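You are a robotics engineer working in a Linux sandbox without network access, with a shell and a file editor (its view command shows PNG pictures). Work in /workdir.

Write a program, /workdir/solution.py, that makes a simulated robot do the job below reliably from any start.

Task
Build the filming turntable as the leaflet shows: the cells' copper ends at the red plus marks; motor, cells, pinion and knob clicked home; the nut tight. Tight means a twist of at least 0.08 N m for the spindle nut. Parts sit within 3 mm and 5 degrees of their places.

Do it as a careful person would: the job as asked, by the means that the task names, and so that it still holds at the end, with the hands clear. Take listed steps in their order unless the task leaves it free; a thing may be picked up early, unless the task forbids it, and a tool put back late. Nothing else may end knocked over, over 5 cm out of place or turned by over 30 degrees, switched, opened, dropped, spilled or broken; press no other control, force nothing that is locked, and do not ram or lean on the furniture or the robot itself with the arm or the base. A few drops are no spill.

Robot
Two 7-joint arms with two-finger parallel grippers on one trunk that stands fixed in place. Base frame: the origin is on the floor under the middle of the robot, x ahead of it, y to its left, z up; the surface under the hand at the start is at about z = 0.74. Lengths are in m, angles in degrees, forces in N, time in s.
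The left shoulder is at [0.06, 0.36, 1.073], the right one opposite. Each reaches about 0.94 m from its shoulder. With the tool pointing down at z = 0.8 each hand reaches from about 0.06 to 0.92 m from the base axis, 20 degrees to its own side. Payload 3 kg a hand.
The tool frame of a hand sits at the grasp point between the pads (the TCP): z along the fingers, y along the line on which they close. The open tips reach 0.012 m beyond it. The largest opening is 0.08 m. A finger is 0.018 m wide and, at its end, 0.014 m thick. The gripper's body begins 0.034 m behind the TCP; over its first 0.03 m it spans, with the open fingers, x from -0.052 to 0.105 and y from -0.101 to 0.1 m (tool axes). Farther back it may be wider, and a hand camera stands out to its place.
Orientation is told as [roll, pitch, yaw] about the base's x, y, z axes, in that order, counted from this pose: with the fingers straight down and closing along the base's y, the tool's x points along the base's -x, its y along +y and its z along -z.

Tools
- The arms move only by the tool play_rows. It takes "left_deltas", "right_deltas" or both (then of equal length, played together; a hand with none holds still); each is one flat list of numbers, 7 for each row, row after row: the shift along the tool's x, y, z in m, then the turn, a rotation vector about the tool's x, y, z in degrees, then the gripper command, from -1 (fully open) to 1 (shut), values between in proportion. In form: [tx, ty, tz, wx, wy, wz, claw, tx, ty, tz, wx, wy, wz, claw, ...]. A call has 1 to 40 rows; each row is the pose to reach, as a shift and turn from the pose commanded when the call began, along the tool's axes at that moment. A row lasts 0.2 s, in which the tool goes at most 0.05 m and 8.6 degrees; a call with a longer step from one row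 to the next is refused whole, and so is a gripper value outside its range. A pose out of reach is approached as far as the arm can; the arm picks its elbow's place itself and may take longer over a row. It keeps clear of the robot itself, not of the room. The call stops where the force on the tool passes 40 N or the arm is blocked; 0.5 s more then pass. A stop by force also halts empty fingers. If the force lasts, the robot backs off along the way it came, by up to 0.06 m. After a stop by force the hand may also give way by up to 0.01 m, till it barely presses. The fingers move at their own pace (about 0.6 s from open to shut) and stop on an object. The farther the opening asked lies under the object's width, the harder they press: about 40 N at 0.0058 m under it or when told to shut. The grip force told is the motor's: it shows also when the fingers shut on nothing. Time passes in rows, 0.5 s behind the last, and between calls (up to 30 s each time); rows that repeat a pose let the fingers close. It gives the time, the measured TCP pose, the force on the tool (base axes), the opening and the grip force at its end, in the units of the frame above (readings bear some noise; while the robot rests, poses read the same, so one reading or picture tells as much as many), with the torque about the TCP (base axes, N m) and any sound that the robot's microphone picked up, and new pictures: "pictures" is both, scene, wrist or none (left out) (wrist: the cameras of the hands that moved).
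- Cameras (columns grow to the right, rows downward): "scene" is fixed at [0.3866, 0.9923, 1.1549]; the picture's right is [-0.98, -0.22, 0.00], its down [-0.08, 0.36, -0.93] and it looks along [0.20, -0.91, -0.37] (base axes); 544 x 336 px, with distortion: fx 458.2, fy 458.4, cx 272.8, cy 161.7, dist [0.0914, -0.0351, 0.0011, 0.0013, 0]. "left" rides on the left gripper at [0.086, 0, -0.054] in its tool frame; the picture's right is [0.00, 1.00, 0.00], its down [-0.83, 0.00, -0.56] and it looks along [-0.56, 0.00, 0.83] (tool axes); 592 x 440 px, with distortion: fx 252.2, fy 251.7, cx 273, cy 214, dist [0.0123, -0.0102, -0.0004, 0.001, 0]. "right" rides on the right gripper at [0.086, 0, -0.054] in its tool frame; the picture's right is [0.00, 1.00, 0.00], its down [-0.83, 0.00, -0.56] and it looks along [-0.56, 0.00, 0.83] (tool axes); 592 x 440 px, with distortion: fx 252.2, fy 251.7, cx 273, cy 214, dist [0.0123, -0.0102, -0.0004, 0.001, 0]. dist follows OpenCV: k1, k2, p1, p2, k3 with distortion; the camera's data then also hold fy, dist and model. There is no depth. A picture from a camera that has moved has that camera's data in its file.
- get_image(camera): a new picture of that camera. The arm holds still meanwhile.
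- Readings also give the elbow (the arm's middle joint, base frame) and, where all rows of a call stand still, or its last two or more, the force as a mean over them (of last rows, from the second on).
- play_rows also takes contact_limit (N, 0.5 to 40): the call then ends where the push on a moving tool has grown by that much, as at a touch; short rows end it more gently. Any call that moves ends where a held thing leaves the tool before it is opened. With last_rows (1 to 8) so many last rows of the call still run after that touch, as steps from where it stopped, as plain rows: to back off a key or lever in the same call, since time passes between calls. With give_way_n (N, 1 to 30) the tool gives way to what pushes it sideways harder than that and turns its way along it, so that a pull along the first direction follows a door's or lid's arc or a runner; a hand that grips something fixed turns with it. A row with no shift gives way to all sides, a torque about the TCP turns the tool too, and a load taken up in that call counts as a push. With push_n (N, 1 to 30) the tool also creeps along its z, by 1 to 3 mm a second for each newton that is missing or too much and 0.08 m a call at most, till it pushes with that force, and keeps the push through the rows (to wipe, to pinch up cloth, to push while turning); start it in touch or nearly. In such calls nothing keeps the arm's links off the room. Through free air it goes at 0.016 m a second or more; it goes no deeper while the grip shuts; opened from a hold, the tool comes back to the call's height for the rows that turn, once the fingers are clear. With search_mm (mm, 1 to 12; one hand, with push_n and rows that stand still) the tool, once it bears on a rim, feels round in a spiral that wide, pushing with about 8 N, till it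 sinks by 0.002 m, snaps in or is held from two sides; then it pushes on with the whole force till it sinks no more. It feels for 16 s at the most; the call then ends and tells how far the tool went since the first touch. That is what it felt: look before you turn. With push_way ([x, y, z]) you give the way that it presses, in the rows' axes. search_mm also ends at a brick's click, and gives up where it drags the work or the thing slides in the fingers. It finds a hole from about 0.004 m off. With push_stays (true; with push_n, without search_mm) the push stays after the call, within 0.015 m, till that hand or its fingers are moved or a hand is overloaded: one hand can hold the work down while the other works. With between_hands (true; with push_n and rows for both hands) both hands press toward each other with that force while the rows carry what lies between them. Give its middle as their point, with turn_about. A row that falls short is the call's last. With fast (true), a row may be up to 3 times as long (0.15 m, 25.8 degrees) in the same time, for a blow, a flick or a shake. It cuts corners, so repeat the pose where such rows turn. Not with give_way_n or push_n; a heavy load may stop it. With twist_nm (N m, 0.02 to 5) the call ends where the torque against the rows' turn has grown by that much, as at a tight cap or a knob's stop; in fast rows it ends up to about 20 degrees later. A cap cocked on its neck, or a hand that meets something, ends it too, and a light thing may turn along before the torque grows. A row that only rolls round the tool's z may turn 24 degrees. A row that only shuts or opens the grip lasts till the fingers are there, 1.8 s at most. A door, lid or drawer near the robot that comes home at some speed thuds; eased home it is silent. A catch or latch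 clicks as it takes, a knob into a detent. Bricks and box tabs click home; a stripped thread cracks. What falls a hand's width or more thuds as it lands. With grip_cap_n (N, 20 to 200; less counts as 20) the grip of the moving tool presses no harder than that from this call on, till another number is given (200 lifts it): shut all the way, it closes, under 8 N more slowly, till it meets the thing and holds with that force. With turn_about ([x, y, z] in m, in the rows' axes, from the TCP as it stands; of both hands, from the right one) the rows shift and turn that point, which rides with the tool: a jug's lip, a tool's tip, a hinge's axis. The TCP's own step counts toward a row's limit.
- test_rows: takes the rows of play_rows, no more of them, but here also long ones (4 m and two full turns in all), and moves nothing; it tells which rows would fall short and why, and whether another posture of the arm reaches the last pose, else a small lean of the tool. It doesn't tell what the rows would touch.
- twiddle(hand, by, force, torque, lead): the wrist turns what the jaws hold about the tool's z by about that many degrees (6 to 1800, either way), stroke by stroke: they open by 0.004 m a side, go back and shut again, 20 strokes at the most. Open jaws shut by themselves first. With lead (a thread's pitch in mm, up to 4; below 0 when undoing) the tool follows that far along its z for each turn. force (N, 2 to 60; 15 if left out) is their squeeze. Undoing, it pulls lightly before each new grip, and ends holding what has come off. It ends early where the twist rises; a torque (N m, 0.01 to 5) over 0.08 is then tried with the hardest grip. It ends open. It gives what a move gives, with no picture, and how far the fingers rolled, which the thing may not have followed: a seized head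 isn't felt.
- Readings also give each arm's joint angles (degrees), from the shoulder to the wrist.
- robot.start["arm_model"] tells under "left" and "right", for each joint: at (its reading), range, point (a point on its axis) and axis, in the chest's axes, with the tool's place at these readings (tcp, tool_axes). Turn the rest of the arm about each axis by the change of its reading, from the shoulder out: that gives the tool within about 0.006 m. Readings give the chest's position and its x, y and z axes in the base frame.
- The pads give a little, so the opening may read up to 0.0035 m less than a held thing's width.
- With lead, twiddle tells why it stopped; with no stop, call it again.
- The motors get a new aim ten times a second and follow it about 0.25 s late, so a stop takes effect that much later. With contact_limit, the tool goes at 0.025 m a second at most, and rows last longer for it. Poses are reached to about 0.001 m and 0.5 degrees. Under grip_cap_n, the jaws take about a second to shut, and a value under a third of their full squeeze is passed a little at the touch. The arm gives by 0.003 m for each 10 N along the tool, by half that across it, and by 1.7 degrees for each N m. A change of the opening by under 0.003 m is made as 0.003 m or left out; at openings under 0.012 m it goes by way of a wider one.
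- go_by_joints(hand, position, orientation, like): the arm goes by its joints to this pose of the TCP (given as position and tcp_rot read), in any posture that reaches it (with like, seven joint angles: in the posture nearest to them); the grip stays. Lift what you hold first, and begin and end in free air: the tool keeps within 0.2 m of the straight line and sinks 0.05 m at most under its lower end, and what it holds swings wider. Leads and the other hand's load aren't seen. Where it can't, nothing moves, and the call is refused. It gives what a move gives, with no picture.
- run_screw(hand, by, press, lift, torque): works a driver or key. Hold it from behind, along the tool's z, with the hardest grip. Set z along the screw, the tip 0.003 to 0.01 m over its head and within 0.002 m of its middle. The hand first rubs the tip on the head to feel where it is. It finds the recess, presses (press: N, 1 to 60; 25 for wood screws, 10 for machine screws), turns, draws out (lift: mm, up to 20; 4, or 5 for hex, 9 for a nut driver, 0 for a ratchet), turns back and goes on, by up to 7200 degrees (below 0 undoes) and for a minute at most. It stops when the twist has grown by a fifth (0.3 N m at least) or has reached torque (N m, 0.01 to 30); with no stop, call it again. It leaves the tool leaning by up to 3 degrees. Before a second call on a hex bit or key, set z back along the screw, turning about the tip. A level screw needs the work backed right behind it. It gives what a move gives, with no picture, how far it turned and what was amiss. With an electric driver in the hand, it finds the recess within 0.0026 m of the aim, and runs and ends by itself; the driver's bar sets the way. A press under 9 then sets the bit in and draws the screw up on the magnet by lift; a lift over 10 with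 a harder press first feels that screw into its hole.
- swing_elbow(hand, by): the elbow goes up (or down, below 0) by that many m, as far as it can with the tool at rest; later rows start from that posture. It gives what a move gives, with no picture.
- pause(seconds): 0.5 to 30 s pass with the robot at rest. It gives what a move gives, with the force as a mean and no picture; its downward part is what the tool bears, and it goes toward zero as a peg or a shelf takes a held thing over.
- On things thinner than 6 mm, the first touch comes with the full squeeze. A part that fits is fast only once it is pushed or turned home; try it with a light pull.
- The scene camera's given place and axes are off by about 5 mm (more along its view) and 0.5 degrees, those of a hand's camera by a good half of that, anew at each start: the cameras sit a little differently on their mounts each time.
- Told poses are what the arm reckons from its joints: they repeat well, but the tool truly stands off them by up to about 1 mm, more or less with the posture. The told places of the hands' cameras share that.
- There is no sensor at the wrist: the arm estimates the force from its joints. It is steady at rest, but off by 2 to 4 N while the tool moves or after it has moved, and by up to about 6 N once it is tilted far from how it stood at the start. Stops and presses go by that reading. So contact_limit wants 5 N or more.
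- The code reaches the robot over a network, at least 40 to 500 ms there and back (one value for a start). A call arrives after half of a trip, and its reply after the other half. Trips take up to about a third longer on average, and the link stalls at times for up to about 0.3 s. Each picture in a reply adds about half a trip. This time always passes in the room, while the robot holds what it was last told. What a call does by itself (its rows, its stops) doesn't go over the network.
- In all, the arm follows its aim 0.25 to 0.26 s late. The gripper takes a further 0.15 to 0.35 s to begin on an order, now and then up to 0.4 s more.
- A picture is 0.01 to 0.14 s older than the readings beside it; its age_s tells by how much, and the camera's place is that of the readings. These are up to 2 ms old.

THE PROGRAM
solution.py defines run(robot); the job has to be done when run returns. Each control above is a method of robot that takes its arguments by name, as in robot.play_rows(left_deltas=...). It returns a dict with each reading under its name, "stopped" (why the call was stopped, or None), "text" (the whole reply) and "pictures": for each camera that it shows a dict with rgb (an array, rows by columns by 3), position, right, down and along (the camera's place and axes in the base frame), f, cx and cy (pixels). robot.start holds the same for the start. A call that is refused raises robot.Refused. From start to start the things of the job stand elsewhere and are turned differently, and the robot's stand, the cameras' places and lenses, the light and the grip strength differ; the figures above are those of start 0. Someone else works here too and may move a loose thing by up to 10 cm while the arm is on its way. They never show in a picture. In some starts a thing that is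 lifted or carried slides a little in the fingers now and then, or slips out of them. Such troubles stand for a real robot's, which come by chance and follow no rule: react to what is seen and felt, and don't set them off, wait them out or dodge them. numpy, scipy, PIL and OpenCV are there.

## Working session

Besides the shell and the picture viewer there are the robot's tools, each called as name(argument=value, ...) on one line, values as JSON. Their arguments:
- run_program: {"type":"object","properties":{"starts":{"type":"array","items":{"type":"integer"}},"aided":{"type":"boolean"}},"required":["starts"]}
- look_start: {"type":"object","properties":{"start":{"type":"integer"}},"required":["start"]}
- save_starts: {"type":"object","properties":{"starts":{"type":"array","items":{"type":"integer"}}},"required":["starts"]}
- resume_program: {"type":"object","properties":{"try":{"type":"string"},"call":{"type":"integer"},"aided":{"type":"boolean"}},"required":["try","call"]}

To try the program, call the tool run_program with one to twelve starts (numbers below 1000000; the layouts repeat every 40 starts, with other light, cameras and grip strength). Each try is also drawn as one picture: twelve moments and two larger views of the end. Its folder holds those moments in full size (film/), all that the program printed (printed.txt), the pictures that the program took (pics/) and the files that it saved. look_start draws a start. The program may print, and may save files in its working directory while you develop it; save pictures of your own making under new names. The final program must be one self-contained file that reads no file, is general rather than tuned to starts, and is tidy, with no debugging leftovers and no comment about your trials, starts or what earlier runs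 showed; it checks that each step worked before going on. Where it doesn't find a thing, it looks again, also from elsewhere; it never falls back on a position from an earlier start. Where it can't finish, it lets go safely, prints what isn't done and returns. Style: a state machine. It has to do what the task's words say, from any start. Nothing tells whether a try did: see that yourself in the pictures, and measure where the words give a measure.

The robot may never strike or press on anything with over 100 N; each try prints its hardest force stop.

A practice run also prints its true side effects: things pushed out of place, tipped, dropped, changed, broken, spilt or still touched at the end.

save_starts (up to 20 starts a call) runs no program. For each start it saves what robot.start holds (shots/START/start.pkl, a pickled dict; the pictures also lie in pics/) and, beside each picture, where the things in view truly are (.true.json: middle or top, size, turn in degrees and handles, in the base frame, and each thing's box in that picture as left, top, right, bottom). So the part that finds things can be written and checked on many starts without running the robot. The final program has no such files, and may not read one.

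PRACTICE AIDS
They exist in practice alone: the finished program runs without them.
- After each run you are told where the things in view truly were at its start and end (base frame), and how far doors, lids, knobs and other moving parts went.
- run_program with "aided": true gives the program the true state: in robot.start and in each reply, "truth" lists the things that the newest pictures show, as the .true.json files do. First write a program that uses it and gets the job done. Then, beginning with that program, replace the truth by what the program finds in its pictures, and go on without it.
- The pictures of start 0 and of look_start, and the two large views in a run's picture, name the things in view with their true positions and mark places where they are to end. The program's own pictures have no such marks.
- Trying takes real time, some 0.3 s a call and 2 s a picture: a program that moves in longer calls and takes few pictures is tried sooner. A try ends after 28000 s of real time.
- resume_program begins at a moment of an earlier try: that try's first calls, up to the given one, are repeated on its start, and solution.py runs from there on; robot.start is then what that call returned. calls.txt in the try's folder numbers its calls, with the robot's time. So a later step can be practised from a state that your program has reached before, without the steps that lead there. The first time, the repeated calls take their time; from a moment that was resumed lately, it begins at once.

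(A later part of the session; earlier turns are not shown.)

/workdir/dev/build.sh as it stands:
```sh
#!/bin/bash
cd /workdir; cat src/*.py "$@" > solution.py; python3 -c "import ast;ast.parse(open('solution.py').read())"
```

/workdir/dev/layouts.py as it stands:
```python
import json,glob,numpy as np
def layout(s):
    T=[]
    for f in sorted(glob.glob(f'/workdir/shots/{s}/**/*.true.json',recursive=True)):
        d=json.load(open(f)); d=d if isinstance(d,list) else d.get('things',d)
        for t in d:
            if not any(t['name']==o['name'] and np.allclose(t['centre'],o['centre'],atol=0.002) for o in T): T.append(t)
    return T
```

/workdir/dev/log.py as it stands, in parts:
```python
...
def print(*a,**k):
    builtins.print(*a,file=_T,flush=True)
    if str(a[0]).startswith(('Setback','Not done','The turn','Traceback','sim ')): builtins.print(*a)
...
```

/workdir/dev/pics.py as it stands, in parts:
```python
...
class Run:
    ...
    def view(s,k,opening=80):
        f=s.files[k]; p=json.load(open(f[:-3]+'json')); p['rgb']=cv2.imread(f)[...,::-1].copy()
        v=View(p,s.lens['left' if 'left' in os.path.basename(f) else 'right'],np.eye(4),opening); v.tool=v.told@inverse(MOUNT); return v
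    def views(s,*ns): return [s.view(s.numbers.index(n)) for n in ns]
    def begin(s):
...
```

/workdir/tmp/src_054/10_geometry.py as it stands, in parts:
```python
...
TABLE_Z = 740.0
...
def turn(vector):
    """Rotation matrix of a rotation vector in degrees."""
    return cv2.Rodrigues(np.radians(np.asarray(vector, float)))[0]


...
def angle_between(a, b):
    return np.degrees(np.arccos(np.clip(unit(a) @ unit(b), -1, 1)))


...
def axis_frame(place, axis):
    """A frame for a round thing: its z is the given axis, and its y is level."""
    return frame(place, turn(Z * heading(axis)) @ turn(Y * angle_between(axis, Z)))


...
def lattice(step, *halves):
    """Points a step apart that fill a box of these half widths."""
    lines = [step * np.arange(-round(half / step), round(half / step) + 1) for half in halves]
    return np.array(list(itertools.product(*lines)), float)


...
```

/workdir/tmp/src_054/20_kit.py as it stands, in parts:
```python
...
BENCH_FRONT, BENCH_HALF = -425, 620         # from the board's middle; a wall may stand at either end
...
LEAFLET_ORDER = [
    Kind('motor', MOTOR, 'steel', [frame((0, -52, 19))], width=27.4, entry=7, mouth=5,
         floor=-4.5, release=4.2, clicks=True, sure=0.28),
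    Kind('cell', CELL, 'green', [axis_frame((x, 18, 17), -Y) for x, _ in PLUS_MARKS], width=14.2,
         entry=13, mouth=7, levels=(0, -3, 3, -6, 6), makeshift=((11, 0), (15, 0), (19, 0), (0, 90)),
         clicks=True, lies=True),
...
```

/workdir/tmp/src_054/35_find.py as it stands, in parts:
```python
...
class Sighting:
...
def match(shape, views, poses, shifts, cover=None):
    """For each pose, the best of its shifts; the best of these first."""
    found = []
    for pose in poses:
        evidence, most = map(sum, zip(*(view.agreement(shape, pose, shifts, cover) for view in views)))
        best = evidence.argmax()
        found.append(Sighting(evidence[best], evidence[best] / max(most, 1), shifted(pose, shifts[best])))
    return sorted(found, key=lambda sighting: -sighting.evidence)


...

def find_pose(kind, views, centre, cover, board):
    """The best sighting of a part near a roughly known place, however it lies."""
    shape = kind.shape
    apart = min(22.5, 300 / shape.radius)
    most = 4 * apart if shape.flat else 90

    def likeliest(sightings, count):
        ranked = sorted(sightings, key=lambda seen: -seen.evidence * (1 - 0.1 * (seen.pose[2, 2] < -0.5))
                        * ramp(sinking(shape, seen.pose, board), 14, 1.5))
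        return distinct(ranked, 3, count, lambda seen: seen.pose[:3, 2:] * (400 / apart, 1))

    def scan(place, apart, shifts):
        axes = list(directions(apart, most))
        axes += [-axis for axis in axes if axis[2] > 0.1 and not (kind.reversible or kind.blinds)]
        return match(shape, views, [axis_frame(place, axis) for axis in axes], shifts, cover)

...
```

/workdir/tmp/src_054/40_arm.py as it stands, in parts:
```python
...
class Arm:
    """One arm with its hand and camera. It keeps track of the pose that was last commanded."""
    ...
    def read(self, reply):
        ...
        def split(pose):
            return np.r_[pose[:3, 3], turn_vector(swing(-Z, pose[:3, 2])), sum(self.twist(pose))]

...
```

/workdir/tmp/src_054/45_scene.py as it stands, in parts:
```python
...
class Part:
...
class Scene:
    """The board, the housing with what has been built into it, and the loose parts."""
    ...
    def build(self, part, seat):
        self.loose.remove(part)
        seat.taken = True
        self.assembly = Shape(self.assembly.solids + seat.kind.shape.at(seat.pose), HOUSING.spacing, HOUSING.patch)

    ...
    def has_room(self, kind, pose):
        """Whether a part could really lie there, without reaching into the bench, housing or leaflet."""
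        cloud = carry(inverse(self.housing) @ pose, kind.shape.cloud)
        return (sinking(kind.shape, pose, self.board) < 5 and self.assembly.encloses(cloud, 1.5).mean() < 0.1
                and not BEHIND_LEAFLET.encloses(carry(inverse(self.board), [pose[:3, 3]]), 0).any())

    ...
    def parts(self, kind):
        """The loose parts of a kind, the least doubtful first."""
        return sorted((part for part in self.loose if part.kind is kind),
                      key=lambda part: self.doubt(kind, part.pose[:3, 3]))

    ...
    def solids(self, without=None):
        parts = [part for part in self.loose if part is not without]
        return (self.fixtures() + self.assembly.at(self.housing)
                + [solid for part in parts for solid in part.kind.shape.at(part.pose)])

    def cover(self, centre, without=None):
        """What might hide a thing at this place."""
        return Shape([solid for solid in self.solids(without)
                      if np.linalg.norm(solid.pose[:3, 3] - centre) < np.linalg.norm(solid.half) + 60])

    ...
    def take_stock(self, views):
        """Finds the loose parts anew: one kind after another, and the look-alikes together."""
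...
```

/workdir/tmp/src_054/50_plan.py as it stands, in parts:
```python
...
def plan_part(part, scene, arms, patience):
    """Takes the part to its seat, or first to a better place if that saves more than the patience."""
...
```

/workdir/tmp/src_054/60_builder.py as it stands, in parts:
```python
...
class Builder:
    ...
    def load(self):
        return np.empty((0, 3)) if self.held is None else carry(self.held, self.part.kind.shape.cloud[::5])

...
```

```bash
cd /workdir && grep -n "flat" src/*.py; grep -n "LARGE_GEAR =" -A3 src/20_kit.py; grep -n "SMALL_GEAR =" -A3 src/20_kit.py;  grep -n "PLATTER =" -A3 src/20_kit.py; sed -n '/^class Scene/,/^class Terrain/p' src/45_scene.py; python3 - <<'E'
import cv2,glob,numpy as np
fs=[f for f in sorted(glob.glob('runs/055_start459/pics/*t.png')) if int(f.split('/')[-1][:3]) in (313,322,343,346,349,353,368,370,402,404,408,436,438,442,448,450,482,484,489,569,571,574,578,585)]
T=[]
for f in fs:
    im=cv2.imread(f)
    t=cv2.resize(im,(296,220)); cv2.putText(t,f.split('/')[-1],(3,14),0,0.5,(0,255,255),1); T.append(t)
while len(T)%6: T.append(0*T[0])
cv2.imwrite('tmp/s459.png',np.vstack([np.hstack(T[i:i+6]) for i in range(0,len(T),6)]))
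E
sed -n 275,375p runs/055_start459/calls.txt | tr '\n' ';'
```

```text
src/10_geometry.py:281:    def flat(self):
src/10_geometry.py:289:            near = np.flatnonzero((rays @ middle) ** 2 > middle @ middle - solid.half @ solid.half)
src/10_geometry.py:317:        seen = np.flatnonzero(shown > 0)
src/30_vision.py:67:    def flatten(self, points):
src/30_vision.py:72:        return self.flatten(carry(inverse(self.pose), points))
src/30_vision.py:81:        flat = (np.column_stack([columns.ravel(), rows.ravel()]) - self.centre) / self.focal
src/30_vision.py:83:        rays = unit(np.column_stack([flat, np.ones(len(flat))])) @ camera[:3, :3].T
src/30_vision.py:152:        along = self.flatten(carry(local, points + pieces)) - self.flatten(carry(local, points))
src/30_vision.py:165:        most = 0.4 * whole + 0.6 * weights @ self.clear[self.index(self.flatten(points))]
src/35_find.py:185:    most = 4 * apart if shape.flat else 90
src/35_find.py:216:    flat = rate(shape, views, level, cover)
src/35_find.py:217:    if flat.evidence > 0.88 * best.evidence and angle_between(level[:3, 2], axis) < 16:
src/35_find.py:218:        best, axis = flat, level[:3, 2] if kind.lies else Z
src/45_scene.py:222:        flat = np.uint8(np.abs(self.heights - BOARD_Z) < 0.5)
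src/45_scene.py:223:        room = cv2.distanceTransform(flat, cv2.DIST_L2, 5)[::20, ::20]
62:LARGE_GEAR = Shape([Round(30.2, -7, -1, 'blue', bore=4.15, toothed=True), Round(12, -1, 7, 'blue', bore=4.15)],
63-                   spacing=2, patch=4)
64-ROLLER = Shape([Round(8, -5, 5, 'orange', bevel=1.2), Round(2, -11, -5, 'steel'), Round(2, 5, 11, 'steel')],
65-               spacing=1.2, patch=2)
61:SMALL_GEAR = Shape([Round(14.3, -6, 0, 'red', bore=2.2, toothed=True), Round(6.3, 0, 6, 'red', bore=2.2)])
62-LARGE_GEAR = Shape([Round(30.2, -7, -1, 'blue', bore=4.15, toothed=True), Round(12, -1, 7, 'blue', bore=4.15)],
63-                   spacing=2, patch=4)
64-ROLLER = Shape([Round(8, -5, 5, 'orange', bevel=1.2), Round(2, -11, -5, 'steel'), Round(2, 5, 11, 'steel')],
67:PLATTER = Shape([Round(92, -8, -4, 'black', bore=4.15), Round(85.6, -4, -3.9, 'mirror', bore=83.8),
68-                 Round(17, -4, 8, 'black', 'steel', bore=4.15)], spacing=4, patch=10)
69-NUT = Shape([Round(13, -3, 6.5, 'mirror', 'steel', bore=4.05), Round(9.5, -6.5, -3, 'mirror', 'steel', bore=4.05)])
70-PLINTH = Shape([Round(28, -15, 16), Round(17.5, -15.3, -15)], spacing=2.5, patch=5)
class Scene:
    """The board, the housing with what has been built into it, and the loose parts."""

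    def __init__(self, board, housing, shoulders):
        self.board, self.housing, self.assembly, self.loose = board, housing, HOUSING, []
        self.seats = [Seat(kind, pose) for kind in LEAFLET_ORDER for pose in kind.seats]
        self.vain = {kind: [] for kind in LEAFLET_ORDER}        # places that proved not to hold it
        on_board = carry(inverse(board), np.dstack([PLAN, PLAN[..., 0] * 0]))
        reach = np.min([np.linalg.norm(PLAN - shoulder[:2], axis=2) for shoulder in shoulders], axis=0)
        self.bench = ((reach < 920) & (PLAN[..., 0] > 300) & (on_board[..., 0] > BENCH_FRONT + 35)
                      & (on_board[..., 0] < 270) & (np.abs(on_board[..., 1]) < BENCH_HALF - 60)
                      & ~BEHIND_LEAFLET.encloses(on_board.reshape(-1, 3) * (1, 1, 0), 0).reshape(reach.shape))

    def free_seats(self, kind):
        return [seat for seat in self.seats if seat.kind is kind and not seat.taken]

    def next_kind(self):
        return next((seat.kind for seat in self.seats if not seat.taken), None)

    def build(self, part, seat):
        self.loose.remove(part)
        seat.taken = True
        self.assembly = Shape(self.assembly.solids + seat.kind.shape.at(seat.pose), HOUSING.spacing, HOUSING.patch)

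    def in_housing(self, place, radius=130):
        return np.linalg.norm((place - self.housing[:3, 3])[:2]) < radius

    def has_room(self, kind, pose):
        """Whether a part could really lie there, without reaching into the bench, housing or leaflet."""
        cloud = carry(inverse(self.housing) @ pose, kind.shape.cloud)
        return (sinking(kind.shape, pose, self.board) < 5 and self.assembly.encloses(cloud, 1.5).mean() < 0.1
                and not BEHIND_LEAFLET.encloses(carry(inverse(self.board), [pose[:3, 3]]), 0).any())

    def doubt(self, kind, places):
        """How often each place has proved not to hold the kind."""
        return sum((np.linalg.norm(places[..., :2] - vain[:2], axis=-1) < 15 for vain in self.vain[kind]), 0)

    def parts(self, kind):
        """The loose parts of a kind, the least doubtful first."""
        return sorted((part for part in self.loose if part.kind is kind),
                      key=lambda part: self.doubt(kind, part.pose[:3, 3]))

    def worst_doubt(self, kind):
        """The doubt about the last of the parts that the kind's free seats need; infinite if that is missing."""
        last = self.parts(kind)[len(self.free_seats(kind)) - 1:]
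        return self.doubt(kind, last[0].pose[:3, 3]) if last else np.inf

    def rename(self, part, kind):
        """The part has proved to be of this kind. True if the one that was taken for that may be the other."""
        others = [other for other in self.loose if other.kind is kind]
        for other in others:
            other.kind = part.kind
        part.kind = kind
        return any(not self.doubt(other.kind, other.pose[:3, 3]) for other in others)

    def refresh_around(self, part, views):
        for other in self.loose:
            if other is not part and np.linalg.norm((other.pose - part.pose)[:3, 3]) < 70:
                seen = spot_part(other.kind, views, other.pose[:3, 3])
                if seen.quality > 0.2 and np.linalg.norm((seen.pose - part.pose)[:3, 3]) > 12:
                    other.pose = seen.pose

    def follow_housing(self, views):
        """Takes over the housing's pose from close views. False if they don't show it near where it was."""
        def search(pose, step, most):
            turns = [pose @ level_frame(0, 0, 0, 1.2 * step * k) for k in range(-most, most + 1)]
            return match(self.assembly, views, turns, lattice(step, 5 * step, 5 * step, 0))[0]

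        known = level_frame(*self.housing[:2, 3], BOARD_Z, heading(self.housing[:3, 0]))
        near, far = search(known, 1, 2), search(search(known, 2.5, 4).pose, 0.7, 2)
        rough = (far if far.evidence > 1.08 * near.evidence else near).pose
        pose = nudged(rough, fit(self.assembly, views, lambda v, _: nudged(rough, v), (2, 2, 0.7, 0.2, 0.2, 1)))
        if rate(self.assembly, views, pose).quality < 0.22:
            return False
        self.housing = pose
        return True

    def find_housing(self, views):
        """The same from far views, wherever it has gone."""
        if not self.follow_housing(best_views(views, self.housing[:3, 3], 3, 80)):
            housing = spot_housing(views)
            if housing is None:
                return False
            self.housing = housing
        return True

    def fixtures(self):
        return SLAB.at(self.board) + HOLDERS.at(self.board)

    def solids(self, without=None):
        parts = [part for part in self.loose if part is not without]
        return (self.fixtures() + self.assembly.at(self.housing)
                + [solid for part in parts for solid in part.kind.shape.at(part.pose)])

    def cover(self, centre, without=None):
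        """What might hide a thing at this place."""
        return Shape([solid for solid in self.solids(without)
                      if np.linalg.norm(solid.pose[:3, 3] - centre) < np.linalg.norm(solid.half) + 60])

    def terrain(self, without=None):
        return Terrain(self.solids(without) + LEAFLET.at(self.board) + WALLS.at(self.board))

    def blobs(self, kind, views, count):
        """The places where the kind's paint stands out most, apart from things that are known."""
        family = NEUTRALS if kind.paint in NEUTRALS else (kind.paint,)
        fixed = self.fixtures() + self.assembly.at(self.housing) + LEAFLET.at(self.board)
        known = Shape([solid for solid in fixed if solid.paint in (*family, 'many')]
                      + [solid for part in self.loose for solid in part.kind.shape.at(part.pose)])
        plan = from_above(views, lambda view: view.paint(kind.paint).clip(0) * view.beside(known, np.eye(4)),
                          BOARD_Z + 8)
        radius = kind.shape.solids[0].radius
        plan = disc_mean(plan, radius) - disc_mean(plan, 2 * radius + 6)
        plan *= self.bench * 0.5 ** self.doubt(kind, PLAN)
        least = max(0.06, 0.3 * plan.max())
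        return [np.array([x, y, BOARD_Z + 6]) for x, y in peaks(plan, count, kind.shape.radius + radius, least)]

    def sight(self, kind, views, place):
        """The sighting of a part at a blob. In the housing it may lie higher up along the line of sight."""
        views = best_views(views, place, 2)
        rises = (0, 20, 40) if self.in_housing(place) else (0,)
        sight = views[0].eye - place
        return max((spot_part(kind, views, place + sight * rise / sight[2]) for rise in rises),
                   key=lambda sighting: sighting.evidence)

    def search_housing(self, kind, views):
        """The best sighting of a part in or on the housing, where it may make no blob."""
        terrain, spots = self.terrain(), carry(self.housing, lattice(3, 126, 90, 0))
        spots[:, 2] = terrain.widened[(*terrain.cells(spots).T, 3)] + np.ptp(kind.shape.cloud[:, 2]) / 2
        spots = np.vstack([spots] + [(self.housing @ seat.pose)[:3, 3] + lattice(1.5, 3, 3, 9)
                                     for seat in self.free_seats(kind)])
        middle, scores = self.housing[:3, 3] + Z * 25, -np.inf
        for axis in directions(30, 90 if kind.reversible else 180):
            pose = axis_frame(middle, axis)
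            scores = np.maximum(scores, sum(view.agreement(kind.shape, pose, spots - middle)[0] for view in views))
        scores = (scores - np.median(scores)) * 0.7 ** self.doubt(kind, spots)
        return max((find_pose(kind, views, place, self.cover(place), self.board)
                    for place in distinct(spots[np.argsort(-scores)], 20, 3)),
                   key=lambda seen: self.has_room(kind, seen.pose) * seen.merit
                   * 0.7 ** self.doubt(kind, seen.pose[:3, 3]))

    def take_stock(self, views):
        """Finds the loose parts anew: one kind after another, and the look-alikes together."""
        self.loose = []
        plain = sorted(set(LEAFLET_ORDER) - set(LOOK_ALIKES), key=lambda kind: -kind.shape.radius)
        for group in [[kind] for kind in plain] + [LOOK_ALIKES]:
            wanted = [kind for kind in group for _ in self.free_seats(kind)]
            kind = self.next_kind() if self.next_kind() in group else group[0]
            places = self.blobs(kind, views, len(wanted)) if wanted else []
            seen = [{kind: self.sight(kind, views, place) for kind in set(wanted)} for place in places]
            kinds = max(itertools.permutations(wanted, len(seen)),
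                        key=lambda kinds: sum(sightings[kind].quality - 0.1 * self.doubt(kind, place)
                                              for sightings, kind, place in zip(seen, kinds, places)))
            self.loose += [Part(kind, sightings[kind].pose) for sightings, kind in zip(seen, kinds)]


class Terrain:
275 463.1 s play_rows;276 465.3 s play_rows;277 466.5 s play_rows;278 467.7 s play_rows;279 469.8 s go_by_joints;280 471.2 s play_rows;281 471.3 s get_image;282 473.5 s play_rows;283 473.6 s get_image;284 476.0 s play_rows;285 476.1 s get_image;286 478.2 s play_rows;287 478.3 s get_image;288 480.7 s go_by_joints;289 482.5 s go_by_joints;290 483.9 s play_rows;291 484.1 s get_image;292 486.1 s play_rows;293 486.2 s get_image;294 488.7 s play_rows;295 488.8 s get_image;296 490.9 s play_rows;297 491.0 s get_image;298 496.4 s go_by_joints;299 498.2 s go_by_joints;300 500.5 s play_rows;301 500.6 s get_image;302 503.7 s play_rows;303 504.6 s swing_elbow;304 504.8 s get_image;305 513.3 s play_rows;306 514.6 s swing_elbow;307 514.7 s get_image;308 516.5 s play_rows;309 517.6 s swing_elbow;310 520.0 s play_rows;311 520.1 s get_image;312 522.1 s play_rows;313 523.5 s play_rows;314 525.2 s play_rows;315 527.0 s play_rows;316 528.6 s play_rows;317 530.3 s swing_elbow;318 531.9 s play_rows;319 534.1 s play_rows;320 535.7 s play_rows;321 537.1 s play_rows;322 538.9 s play_rows;323 540.3 s play_rows;324 541.7 s play_rows;325 541.8 s get_image;326 544.8 s play_rows;327 545.0 s get_image;328 547.8 s play_rows;329 549.8 s go_by_joints;330 551.2 s play_rows;331 551.3 s get_image;332 553.4 s play_rows;333 553.5 s get_image;334 556.0 s play_rows;335 556.1 s get_image;336 558.1 s play_rows;337 558.3 s get_image;338 560.4 s go_by_joints;339 562.2 s go_by_joints;340 563.6 s play_rows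;341 563.8 s get_image;342 566.0 s play_rows;343 566.1 s get_image;344 568.5 s play_rows;345 568.7 s get_image;346 570.7 s play_rows;347 570.8 s get_image;348 575.8 s play_rows;349 575.9 s get_image;350 579.0 s play_rows;351 580.3 s swing_elbow;352 580.4 s get_image;353 588.8 s play_rows;354 591.2 s go_by_joints;355 593.1 s go_by_joints;356 595.1 s play_rows;357 595.2 s get_image;358 598.1 s play_rows;359 598.3 s get_image;360 601.1 s play_rows;361 603.2 s go_by_joints;362 604.9 s play_rows;363 605.0 s get_image;364 607.0 s play_rows;365 607.1 s get_image;366 609.6 s play_rows;367 609.7 s get_image;368 611.8 s play_rows;369 611.9 s get_image;370 614.0 s go_by_joints;371 615.9 s go_by_joints;372 617.5 s play_rows;373 617.6 s get_image;374 619.7 s play_rows;375 619.8 s get_image;
```

View /workdir/tmp/s459.png

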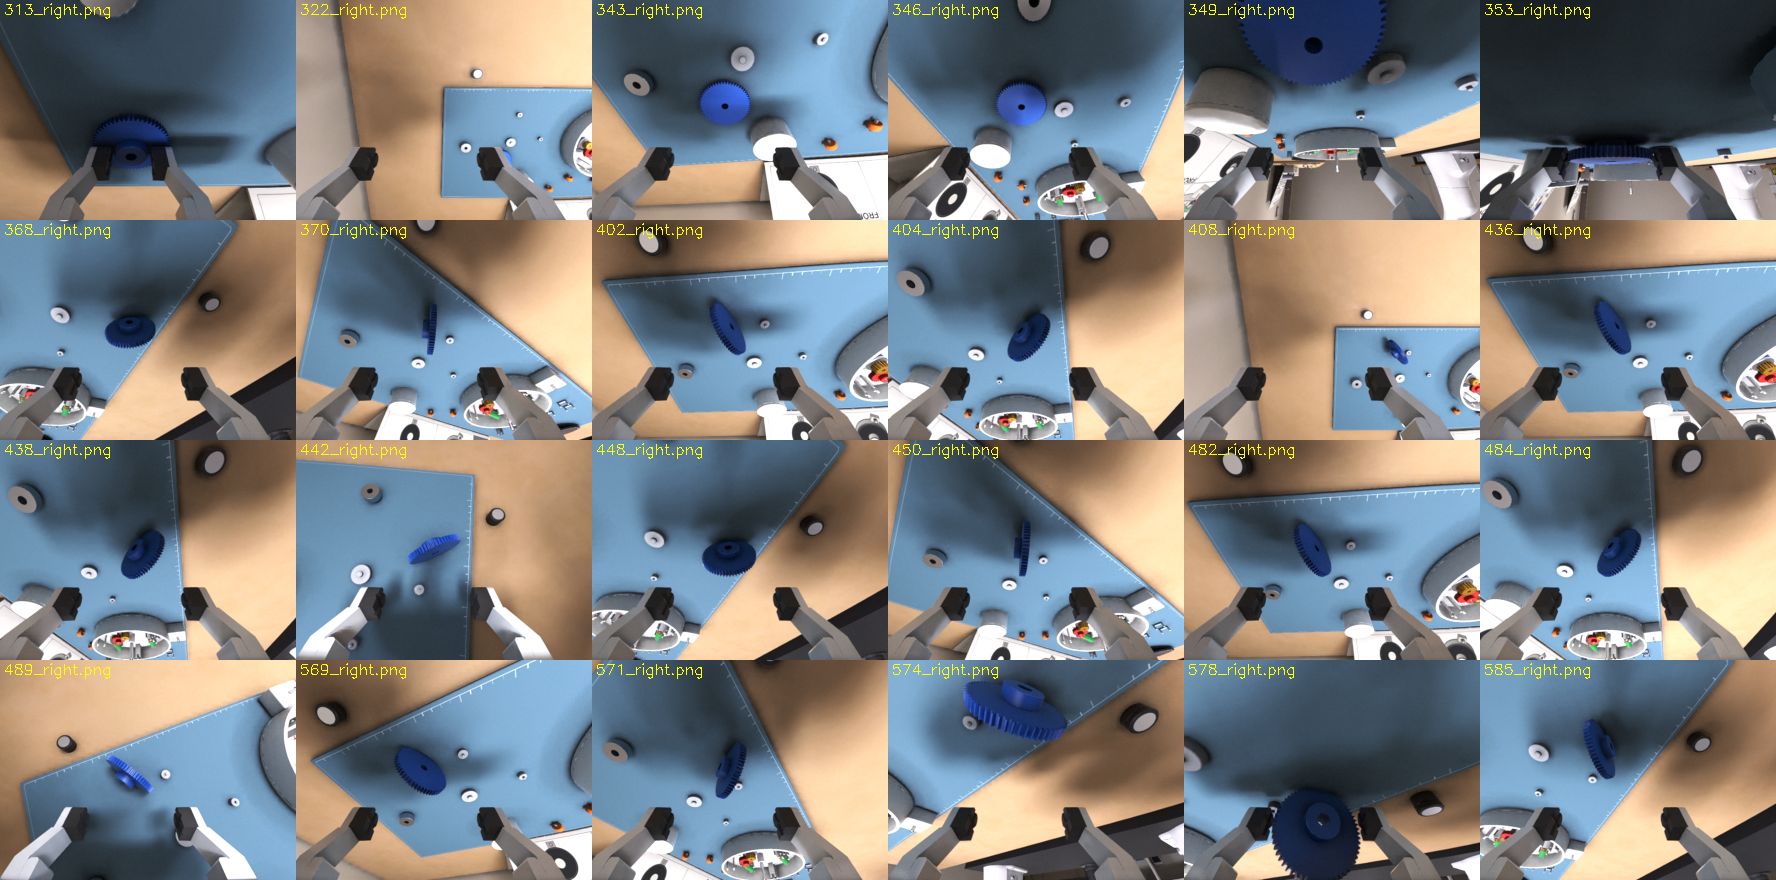

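```bash
cd /workdir && sed -n 272,284p src/10_geometry.py; sed -n '/^def match/,/^def best_views/p' src/35_find.py; python3 - <<'E'
import re
p='src/35_find.py'; s=open(p).read()
s=s.replace('''def find_pose(kind, views, centre, cover, board):''','''def spot_on_rim(shape, views, centre, cover):
    """The best sightings of a wheel near a roughly known place, taking it to stand on its rim."""
    place = (*centre[:2], TABLE_Z + shape.solids[0].radius + 4)
    poses = [axis_frame(place, turn(Z * yaw) @ X) for yaw in range(0, 360, 12)]
    return match(shape, views, poses, lattice(3, 30, 30, 3), cover)[:3]


def find_pose(kind, views, centre, cover, board):''')
s=s.replace('''    found = []
    for rough in likeliest([seen for place in places
                            for seen in likeliest(scan(place, apart, lattice(2, 6, 6, 6)), 5)], 8):
''','''    roughs, found = [seen for place in places for seen in likeliest(scan(place, apart, lattice(2, 6, 6, 6)), 5)], []
    if shape.flat and not kind.blinds:
        roughs += spot_on_rim(shape, views, centre, cover)
    for rough in likeliest(roughs, 8):
''')
open(p,'w').write(s)
E
cat > tmp/k459.py <<'E'
import time
exec(open('/workdir/dev/pics.py').read())
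print([(k.name,k.shape.flat) for k in LEAFLET_ORDER])
r=Run('055_start459'); sc=r.begin()
G=[k for k in LEAFLET_ORDER if k.name=='large gear'][0]
for s in sc.seats:
    if s.kind.name in ('motor','cell','pinion','small gear'):
        p=Part(s.kind,np.eye(4)); sc.loose.append(p); sc.build(p,s)
def loc(ns,centre):
    t=time.process_time(); part=[p for p in sc.loose if p.kind is G][0]
    seen=find_pose(G,r.views(*ns),centre,sc.cover(centre,part),sc.board)
    print(ns,'from',centre,'->',seen.pose[:3,3],seen.pose[:3,2]*10,'q %.2f'%seen.quality,sc.has_room(G,seen.pose),'%.1fs'%(time.process_time()-t)); part.pose=seen.pose; return part
sc.take_stock(r.first); loc((305,308),sc.parts(G)[0].pose[:3,3])
sc.take_stock(r.views(322,324,326,328,332,334,336,338)); loc((343,346),sc.parts(G)[0].pose[:3,3])
sc.take_stock(r.views(375,377,379,381,385,387,389,391)); c=sc.parts(G)[0].pose[:3,3]
for ns in ((368,370),(402,404),(436,438),(448,450),(482,484),(569,571),(585,587)): part=loc(ns,c)
part=loc((368,370),c)
import pickle; pickle.dump((sc.board,sc.housing,[(p.kind.name,p.pose) for p in sc.loose]),open('/workdir/tmp/k459.pkl','wb'))
E
time python3 tmp/k459.py; sed -n '/^class Arm/,/def path/p' src/40_arm.py; ls dev; grep -ln "plan_part" dev/*.py tmp/*.py
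```

```text
    @cached_property
    def cloud(self):
        return np.vstack([self.creases[0], self.faces[0]])

    @cached_property
    def radius(self):
        return np.linalg.norm(self.cloud, axis=1).max()

    @cached_property
    def flat(self):
        return np.ptp(self.cloud[:, 2]) < self.radius / 2

    def depth(self, eye, rays):
def match(shape, views, poses, shifts, cover=None):
    """For each pose, the best of its shifts; the best of these first."""
    found = []
    for pose in poses:
        evidence, most = map(sum, zip(*(view.agreement(shape, pose, shifts, cover) for view in views)))
        best = evidence.argmax()
        found.append(Sighting(evidence[best], evidence[best] / max(most, 1), shifted(pose, shifts[best])))
    return sorted(found, key=lambda sighting: -sighting.evidence)


def best_views(views, point, count, radius=20.0):
[('motor', np.False_), ('cell', np.False_), ('pinion', np.False_), ('small gear', np.False_), ('large gear', np.True_), ('roller', np.False_), ('knob', np.False_), ('platter', np.True_), ('nut', np.False_), ('plinth', np.False_)]
(305, 308) from [ 741.3 -290.   754.7] -> [ 741.1 -289.5  755.6] [ 0.  0. 10.] q 0.51 True 2.5s
(343, 346) from [ 680.7 -203.3  762.7] -> [ 680.5 -202.9  754.4] [ -0.3  -0.2 -10. ] q 0.60 True 2.5s
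(368, 370) from [ 548.  -220.   766.1] -> [ 544.1 -218.7  777.6] [ 5.1 -8.6 -0.1] q 0.50 True 2.6s
(402, 404) from [ 548.  -220.   766.1] -> [ 544.  -217.9  777.5] [ 5.  -8.6  0. ] q 0.54 True 2.5s
(436, 438) from [ 548.  -220.   766.1] -> [ 543.7 -218.2  777.4] [ 5.  -8.6 -0.1] q 0.54 True 2.1s
(448, 450) from [ 548.  -220.   766.1] -> [ 543.8 -218.6  778.1] [ 5.1 -8.6 -0. ] q 0.51 True 2.1s
(482, 484) from [ 548.  -220.   766.1] -> [ 543.7 -218.3  777.9] [ 5.  -8.7 -0.1] q 0.55 True 2.4s
(569, 571) from [ 548.  -220.   766.1] -> [ 544.1 -218.2  777.6] [ 5.1 -8.6 -0.1] q 0.53 True 2.8s
(585, 587) from [ 548.  -220.   766.1] -> [ 562.6 -234.5  777.9] [-6.6 -7.5 -0.1] q 0.50 True 2.8s
(368, 370) from [ 548.  -220.   766.1] -> [ 544.1 -218.7  777.6] [ 5.1 -8.6 -0.1] q 0.50 True 2.6s
class Arm:
    """One arm with its hand and camera. It keeps track of the pose that was last commanded."""

    def __init__(self, robot, side):
        self.robot, self.side = robot, side
        self.sign = 1 if side == 'left' else -1
        model = robot.start['arm_model'][side]
        self.shoulder = 1000 * (np.array(robot.start['chest position']) + model['point'][0])
        self.wall = np.inf          # how far out to its side it may meet a wall
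        self.lens = Lens()
        self.read(robot.start)
        self.aim, self.aim_readings = self.tool, 1
        self.asked_opening = min(self.opening, FULL_OPENING)
        self.parked, self.failures = False, []
        self.clicks = 0             # heard as parts go home, less the pops of those that come out again

    def read(self, reply):
        angles = reply[self.side + '_tcp_rot']
        rotation = Rotation.from_euler('xyz', angles, degrees=True).as_matrix() @ FINGERS_DOWN
        self.tool = frame(1000 * np.array(reply[self.side + '_position']), rotation)
        self.opening = 1000 * reply[self.side + '_gripper_width']
        self.shut = self.opening < 1.5
        self.elbow = 1000 * np.array(reply[self.side + '_elbow'])
        self.flipped = abs(reply[self.side + '_joint angles'][4]) > 110
        self.text, self.stopped = reply['text'], reply['stopped']

    def call(self, name, **arguments):
        reply = getattr(self.robot, name)(**arguments)
        self.read(reply)
        self.parked = False
        self.listen(reply)
        return reply

    def listen(self, reply):
        heard = ' '.join(line for line in reply['text'].splitlines() if line.startswith('heard'))
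        self.clicks += heard.count('snap') + heard.count('click') - heard.count('pop')

    def forget_aim(self):
        self.aim, self.aim_readings = self.tool, 0

    def twist(self, poses):
        """The wrist's turn from the middle of its travel, and the yaw of that middle."""
        x, z = poses[..., :3, 0], poses[..., :3, 2]
        level = x + (z - Z) * x[..., 2:] / (1 - z[..., 2:])
        middle = heading(poses[..., :3, 3] - self.shoulder) - 45 * self.sign
        return wrap(heading(-level) - middle), middle

    def effort(self, poses):
        """A cost for each pose: it grows toward the arm's limits, and near poses that went wrong."""
        pointing = poses[:, :3, 2]
        wrists = poses[:, :3, 3] - WRIST_BACK * pointing
        span = wrists - self.shoulder
        along, far = np.sum(span * pointing, axis=1), np.linalg.norm(span[:, :2], axis=1)
        stretch = np.hypot(np.sqrt(np.sum(span * span, axis=1) - along ** 2) - WRIST_ASIDE, along)

        # Roughly the angle from the forearm to the hand. Where it passes 0, the wrist flips or the elbow swings.
        outward = np.degrees(np.arctan2(np.sum((span * pointing)[:, :2], axis=1), -pointing[:, 2] * far))
        bend = 0.08 * far + 0.15 * span[:, 2] - 0.86 * outward - 5
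        strain = np.max([(stretch - 560) / 148, (420 - stretch) / 130, (15 - bend) / 30,
                         (self.sign * wrists[:, 1] - self.wall + 200) / 90,
                         (np.abs(self.twist(poses)[0]) - 70) / 80], axis=0).clip(0)
        costs = np.where(strain < 1, 4 * strain ** 3, np.inf)
        for failed in self.failures:
            apart = np.linalg.norm((poses - failed)[:, :3] * (1, 1, 1, 0.01), axis=(1, 2))
            costs += 4 * ramp(apart, 0.9, 0.2)
        return costs

    def path(self, poses, step, turn_step=8.0):
build.sh
cal.py
cells.py
collect.py
confuse.py
dims.py
elbow.py
exp.py
fit0.py
hold.py
ik.py
inside.py
layouts.py
ld.py
lib0.py
lib1.py
log.py
meas.py
parts.py
pics.py
plans.py
pr.sh
resume.py
slides.py
sub.py
survey.py
tab.py
util.py
vis.py
why.py
dev/plans.py
tmp/drag.py
tmp/flip.py
tmp/plm.py
tmp/solution_050.py
tmp/solution_052.py
tmp/solution_054.py
tmp/tight.py
real	0m35.267s
user	0m47.341s
sys	0m1.037s
```

```bash
cd /workdir && cat tmp/flip.py | head -30; sed -n 1,25p dev/plans.py; cat > tmp/p459.py <<'E'
import time,pickle,glob,types
exec(open('/workdir/dev/pics.py').read())
start=pickle.load(open(sorted(glob.glob('/workdir/shots/*/start.pkl'))[0],'rb'))
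rb=types.SimpleNamespace(start=start); arms=[Arm(rb,s) for s in ('right','left')]
board,H,loose=pickle.load(open('/workdir/tmp/k459.pkl','rb'))
sc=Scene(board,H,[a.shoulder for a in arms]); K={k.name:k for k in LEAFLET_ORDER}
for a in arms: a.wall=a.sign*board[1,3]+BENCH_HALF
for s in sc.seats:
    if s.kind.name in ('motor','cell','pinion','small gear'):
        p=Part(s.kind,np.eye(4)); sc.loose.append(p); sc.build(p,s)
sc.loose=[Part(K[n],p) for n,p in loose]; part=sc.parts(K['large gear'])[0]; p0=part.pose
for yaw in (0,90,180,270):
    part.pose=axis_frame(p0[:3,3],turn(Z*yaw)@p0[:3,2]); t=time.process_time()
    m=plan_part(part,sc,arms,2)
    if m is None: print(yaw,None); continue
    pl=H@m.place; tool=pl@m.hold.pose
    print(yaw,m.arm.side,'cost %.1f'%m.cost,'w',m.hold.width,'gap',m.gap,'seat',m.seat is not None,'grasp',m.grasp[:3,3],m.grasp[:3,2]*10,'hold',m.hold.pose[:3,3],m.hold.pose[:3,2]*10,'| place',pl[:3,3],'tilt %.0f'%angle_between(pl[:3,2],Z),'lean %.0f'%angle_between(tool[:3,2],-Z),'%.1fs'%(time.process_time()-t))
E
time python3 tmp/p459.py
```

```text
exec(open('/workdir/tmp/tight.py').read().split('res={}')[0].replace("if len(sys.argv)>2: exec(open(sys.argv[2]).read())",""))
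for name in sys.argv[2:]:
  kind=KIND[name]
  for n in range(N):
    H=level_frame(rng.choice([625,675,725]),rng.uniform(-100,100),748); sc=stage(kind,H)
    for tilt in (180,90):
        P=resting_pose(kind,H[:2,3]+(rng.uniform(-100,50),-150),rng.uniform(0,360),tilt); part=Part(kind,P); sc.loose=[part]; t0=time.time()
        m=plan_part(part,sc,arms,0)
        if m is None: print(name,tilt,'none'); continue
        E=sc.housing@m.place
        print(name,tilt,'-> %.0f'%angle_between(E[:3,2],Z),'cost %.1f lean %.0f/%.0f w %d gap %.1f seat %s'%(m.cost,angle_between(m.grasp[:3,2],-Z),angle_between((E@m.hold.pose)[:3,2],-Z),m.hold.width,m.gap,m.seat is not None),inverse(m.hold.pose)[:3,3],carry(inverse(sc.board),E[:3,3]),'%.0fs'%(time.time()-t0),flush=True)
exec(open('/workdir/dev/vis.py').read())
from layouts import layout
class Fake:
    def __init__(s,st): s.start=st
def scene_of(s):
    T=layout(s); H=[t for t in T if 'housing' in t['name']][0]['centre']; H=frame((H[0]*1000+18,H[1]*1000,748))
    sc=Scene(shifted(H,X*30),H,[np.array([60,360,1073.]),np.array([60,-360,1073.])])
    for t in T:
        for k in LEAFLET_ORDER:
            if t['name'].endswith(k.name):
                c=np.array(t['centre'])*1000
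                if k.lies: ax=turn(Z*t['yaw'])@X
                else:
                    b=c-sc.board[:3,3]; out=-X if b[0]<-150 else Y*np.sign(b[1])
                    ax=turn(np.cross(Z,out)*t['tilt'])@Z
                sc.loose.append(Part(k,axis_frame(c,ax)))
    return sc
for s in map(int,sys.argv[1:]) if len(sys.argv)>1 else range(40):
    st=pickle.load(open(f'/workdir/shots/{s}/start.pkl','rb')); arms=[Arm(Fake(st),x) for x in ('left','right')]
    sc=scene_of(s); row=[]; t0=time.time()
    for k in LEAFLET_ORDER:
        for part in [p for p in sc.loose if p.kind is k]:
            txt=''
            for n in range(4):
                p=plan_part(part,sc,arms,n)
0 right cost 11.3 w 60 gap 4.0 seat False grasp [ 543.6 -217.7  781.7] [-2.9  5.  -8.2] hold [ 4.1  0.  -1.1] [-8.2  0.  -5.7] | place [ 540.  -220.   764.9] tilt 20 lean 35 1.5s
90 right cost 10.8 w 60 gap 4.0 seat False grasp [ 543.7 -218.9  781.2] [-6.1 -3.6 -7. ] hold [-3.5  0.  -0.5] [ 7.1  0.  -7.1] | place [540.  -80.  764.9] tilt 20 lean 25 1.5s
180 right cost 10.8 w 60 gap 4.0 seat False grasp [ 544.3 -219.1  781.2] [ 3.6 -6.1 -7. ] hold [-3.5  0.  -0.5] [ 7.1  0.  -7.1] | place [540.  -80.  764.9] tilt 20 lean 25 1.5s
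270 right cost 11.9 w 60 gap 4.0 seat False grasp [ 546.8 -217.1  782.6] [ 1.5  0.9 -9.8] hold [ 4.9  0.  -3.1] [-9.8  0.  -1.7] | place [ 540.  -220.   769.2] tilt 30 lean 50 1.4s
real	0m5.978s
user	0m6.504s
sys	0m0.084s
```

```bash
cd /workdir && cat > tmp/reg.py <<'E'
import sys
exec(open('/workdir/dev/pics.py').read())
r=Run(sys.argv[1]); sc=r.begin(); G=[k for k in LEAFLET_ORDER if k.name=='large gear'][0]
sc.take_stock(r.first); part=sc.parts(G)[0]; c=part.pose[:3,3]
def aims(k):
    p=json.load(open(r.files[k][:-3]+'json')); d=c-1000*np.array(p['position']); return np.linalg.norm(d)<280 and angle_between(d,np.array(p['along']))<9
ks=[k for k in range(16,len(r.files)-1) if aims(k) and aims(k+1)][:1]
for k in ks:
    v=[r.view(k),r.view(k+1)]; cover=sc.cover(c,part)
    s=find_pose(G,v,c,cover,sc.board); rim=spot_on_rim(G.shape,v,c,cover)[0]
    print(sys.argv[1],r.numbers[k],'off',s.pose[:3,3]-c,'tilt %.0f q %.2f rim/best %.2f'%(angle_between(s.pose[:3,2],Z),s.quality,rim.evidence/s.evidence))
E
nproc; time (ls runs | grep '^055_start' | OMP_NUM_THREADS=1 OPENBLAS_NUM_THREADS=1 xargs -P 6 -n1 timeout 100 python3 tmp/reg.py); dev/build.sh; awk 'length>120' solution.py | wc -l; diff tmp/solution_054.py solution.py; cp solution.py tmp/solution_056.py; cp -r src tmp/src_056
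```

```text
2
055_start466 271 off [ 0.3 -0.1  0.5] tilt 0 q 0.55 rim/best 0.23
055_start459 305 off [-0.2  0.5  0.9] tilt 0 q 0.51 rim/best 0.23
055_start460 243 off [ 0.6  0.3 -0.8] tilt 0 q 0.53 rim/best 0.25
055_start462 269 off [0.  0.5 0.6] tilt 0 q 0.58 rim/best 0.19
055_start463 220 off [0.2 0.  0.2] tilt 0 q 0.52 rim/best 0.23
055_start461 275 off [-0.4 -0.2 -0.2] tilt 0 q 0.50 rim/best 0.22
055_start471 230 off [0.6 0.8 1.1] tilt 0 q 0.50 rim/best 0.26
055_start473 221 off [-0.9 -0.4  2.1] tilt 0 q 0.52 rim/best 0.25
055_start469 236 off [ 0.4 -0.5  0.6] tilt 0 q 0.56 rim/best 0.20
055_start479 218 off [ 0.1  0.4 -0.1] tilt 0 q 0.52 rim/best 0.27
055_start478 229 off [0.9 1.3 1.7] tilt 13 q 0.50 rim/best 0.19
055_start476 251 off [ 0.3  0.6 -1. ] tilt 0 q 0.50 rim/best 0.27
0
865a866,872
> def spot_on_rim(shape, views, centre, cover):
>     """The best sightings of a wheel near a roughly known place, taking it to stand on its rim."""
>     place = (*centre[:2], TABLE_Z + shape.solids[0].radius + 4)
>     poses = [axis_frame(place, turn(Z * yaw) @ X) for yaw in range(0, 360, 12)]
>     return match(shape, views, poses, lattice(3, 30, 30, 3), cover)[:3]
> 
> 
884,886c891,894
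<     found = []
<     for rough in likeliest([seen for place in places
<                             for seen in likeliest(scan(place, apart, lattice(2, 6, 6, 6)), 5)], 8):
---
>     roughs, found = [seen for place in places for seen in likeliest(scan(place, apart, lattice(2, 6, 6, 6)), 5)], []
>     if shape.flat and not kind.blinds:
>         roughs += spot_on_rim(shape, views, centre, cover)
>     for rough in likeliest(roughs, 8):
real	1m42.415s
user	3m14.139s
sys	0m7.578s
```

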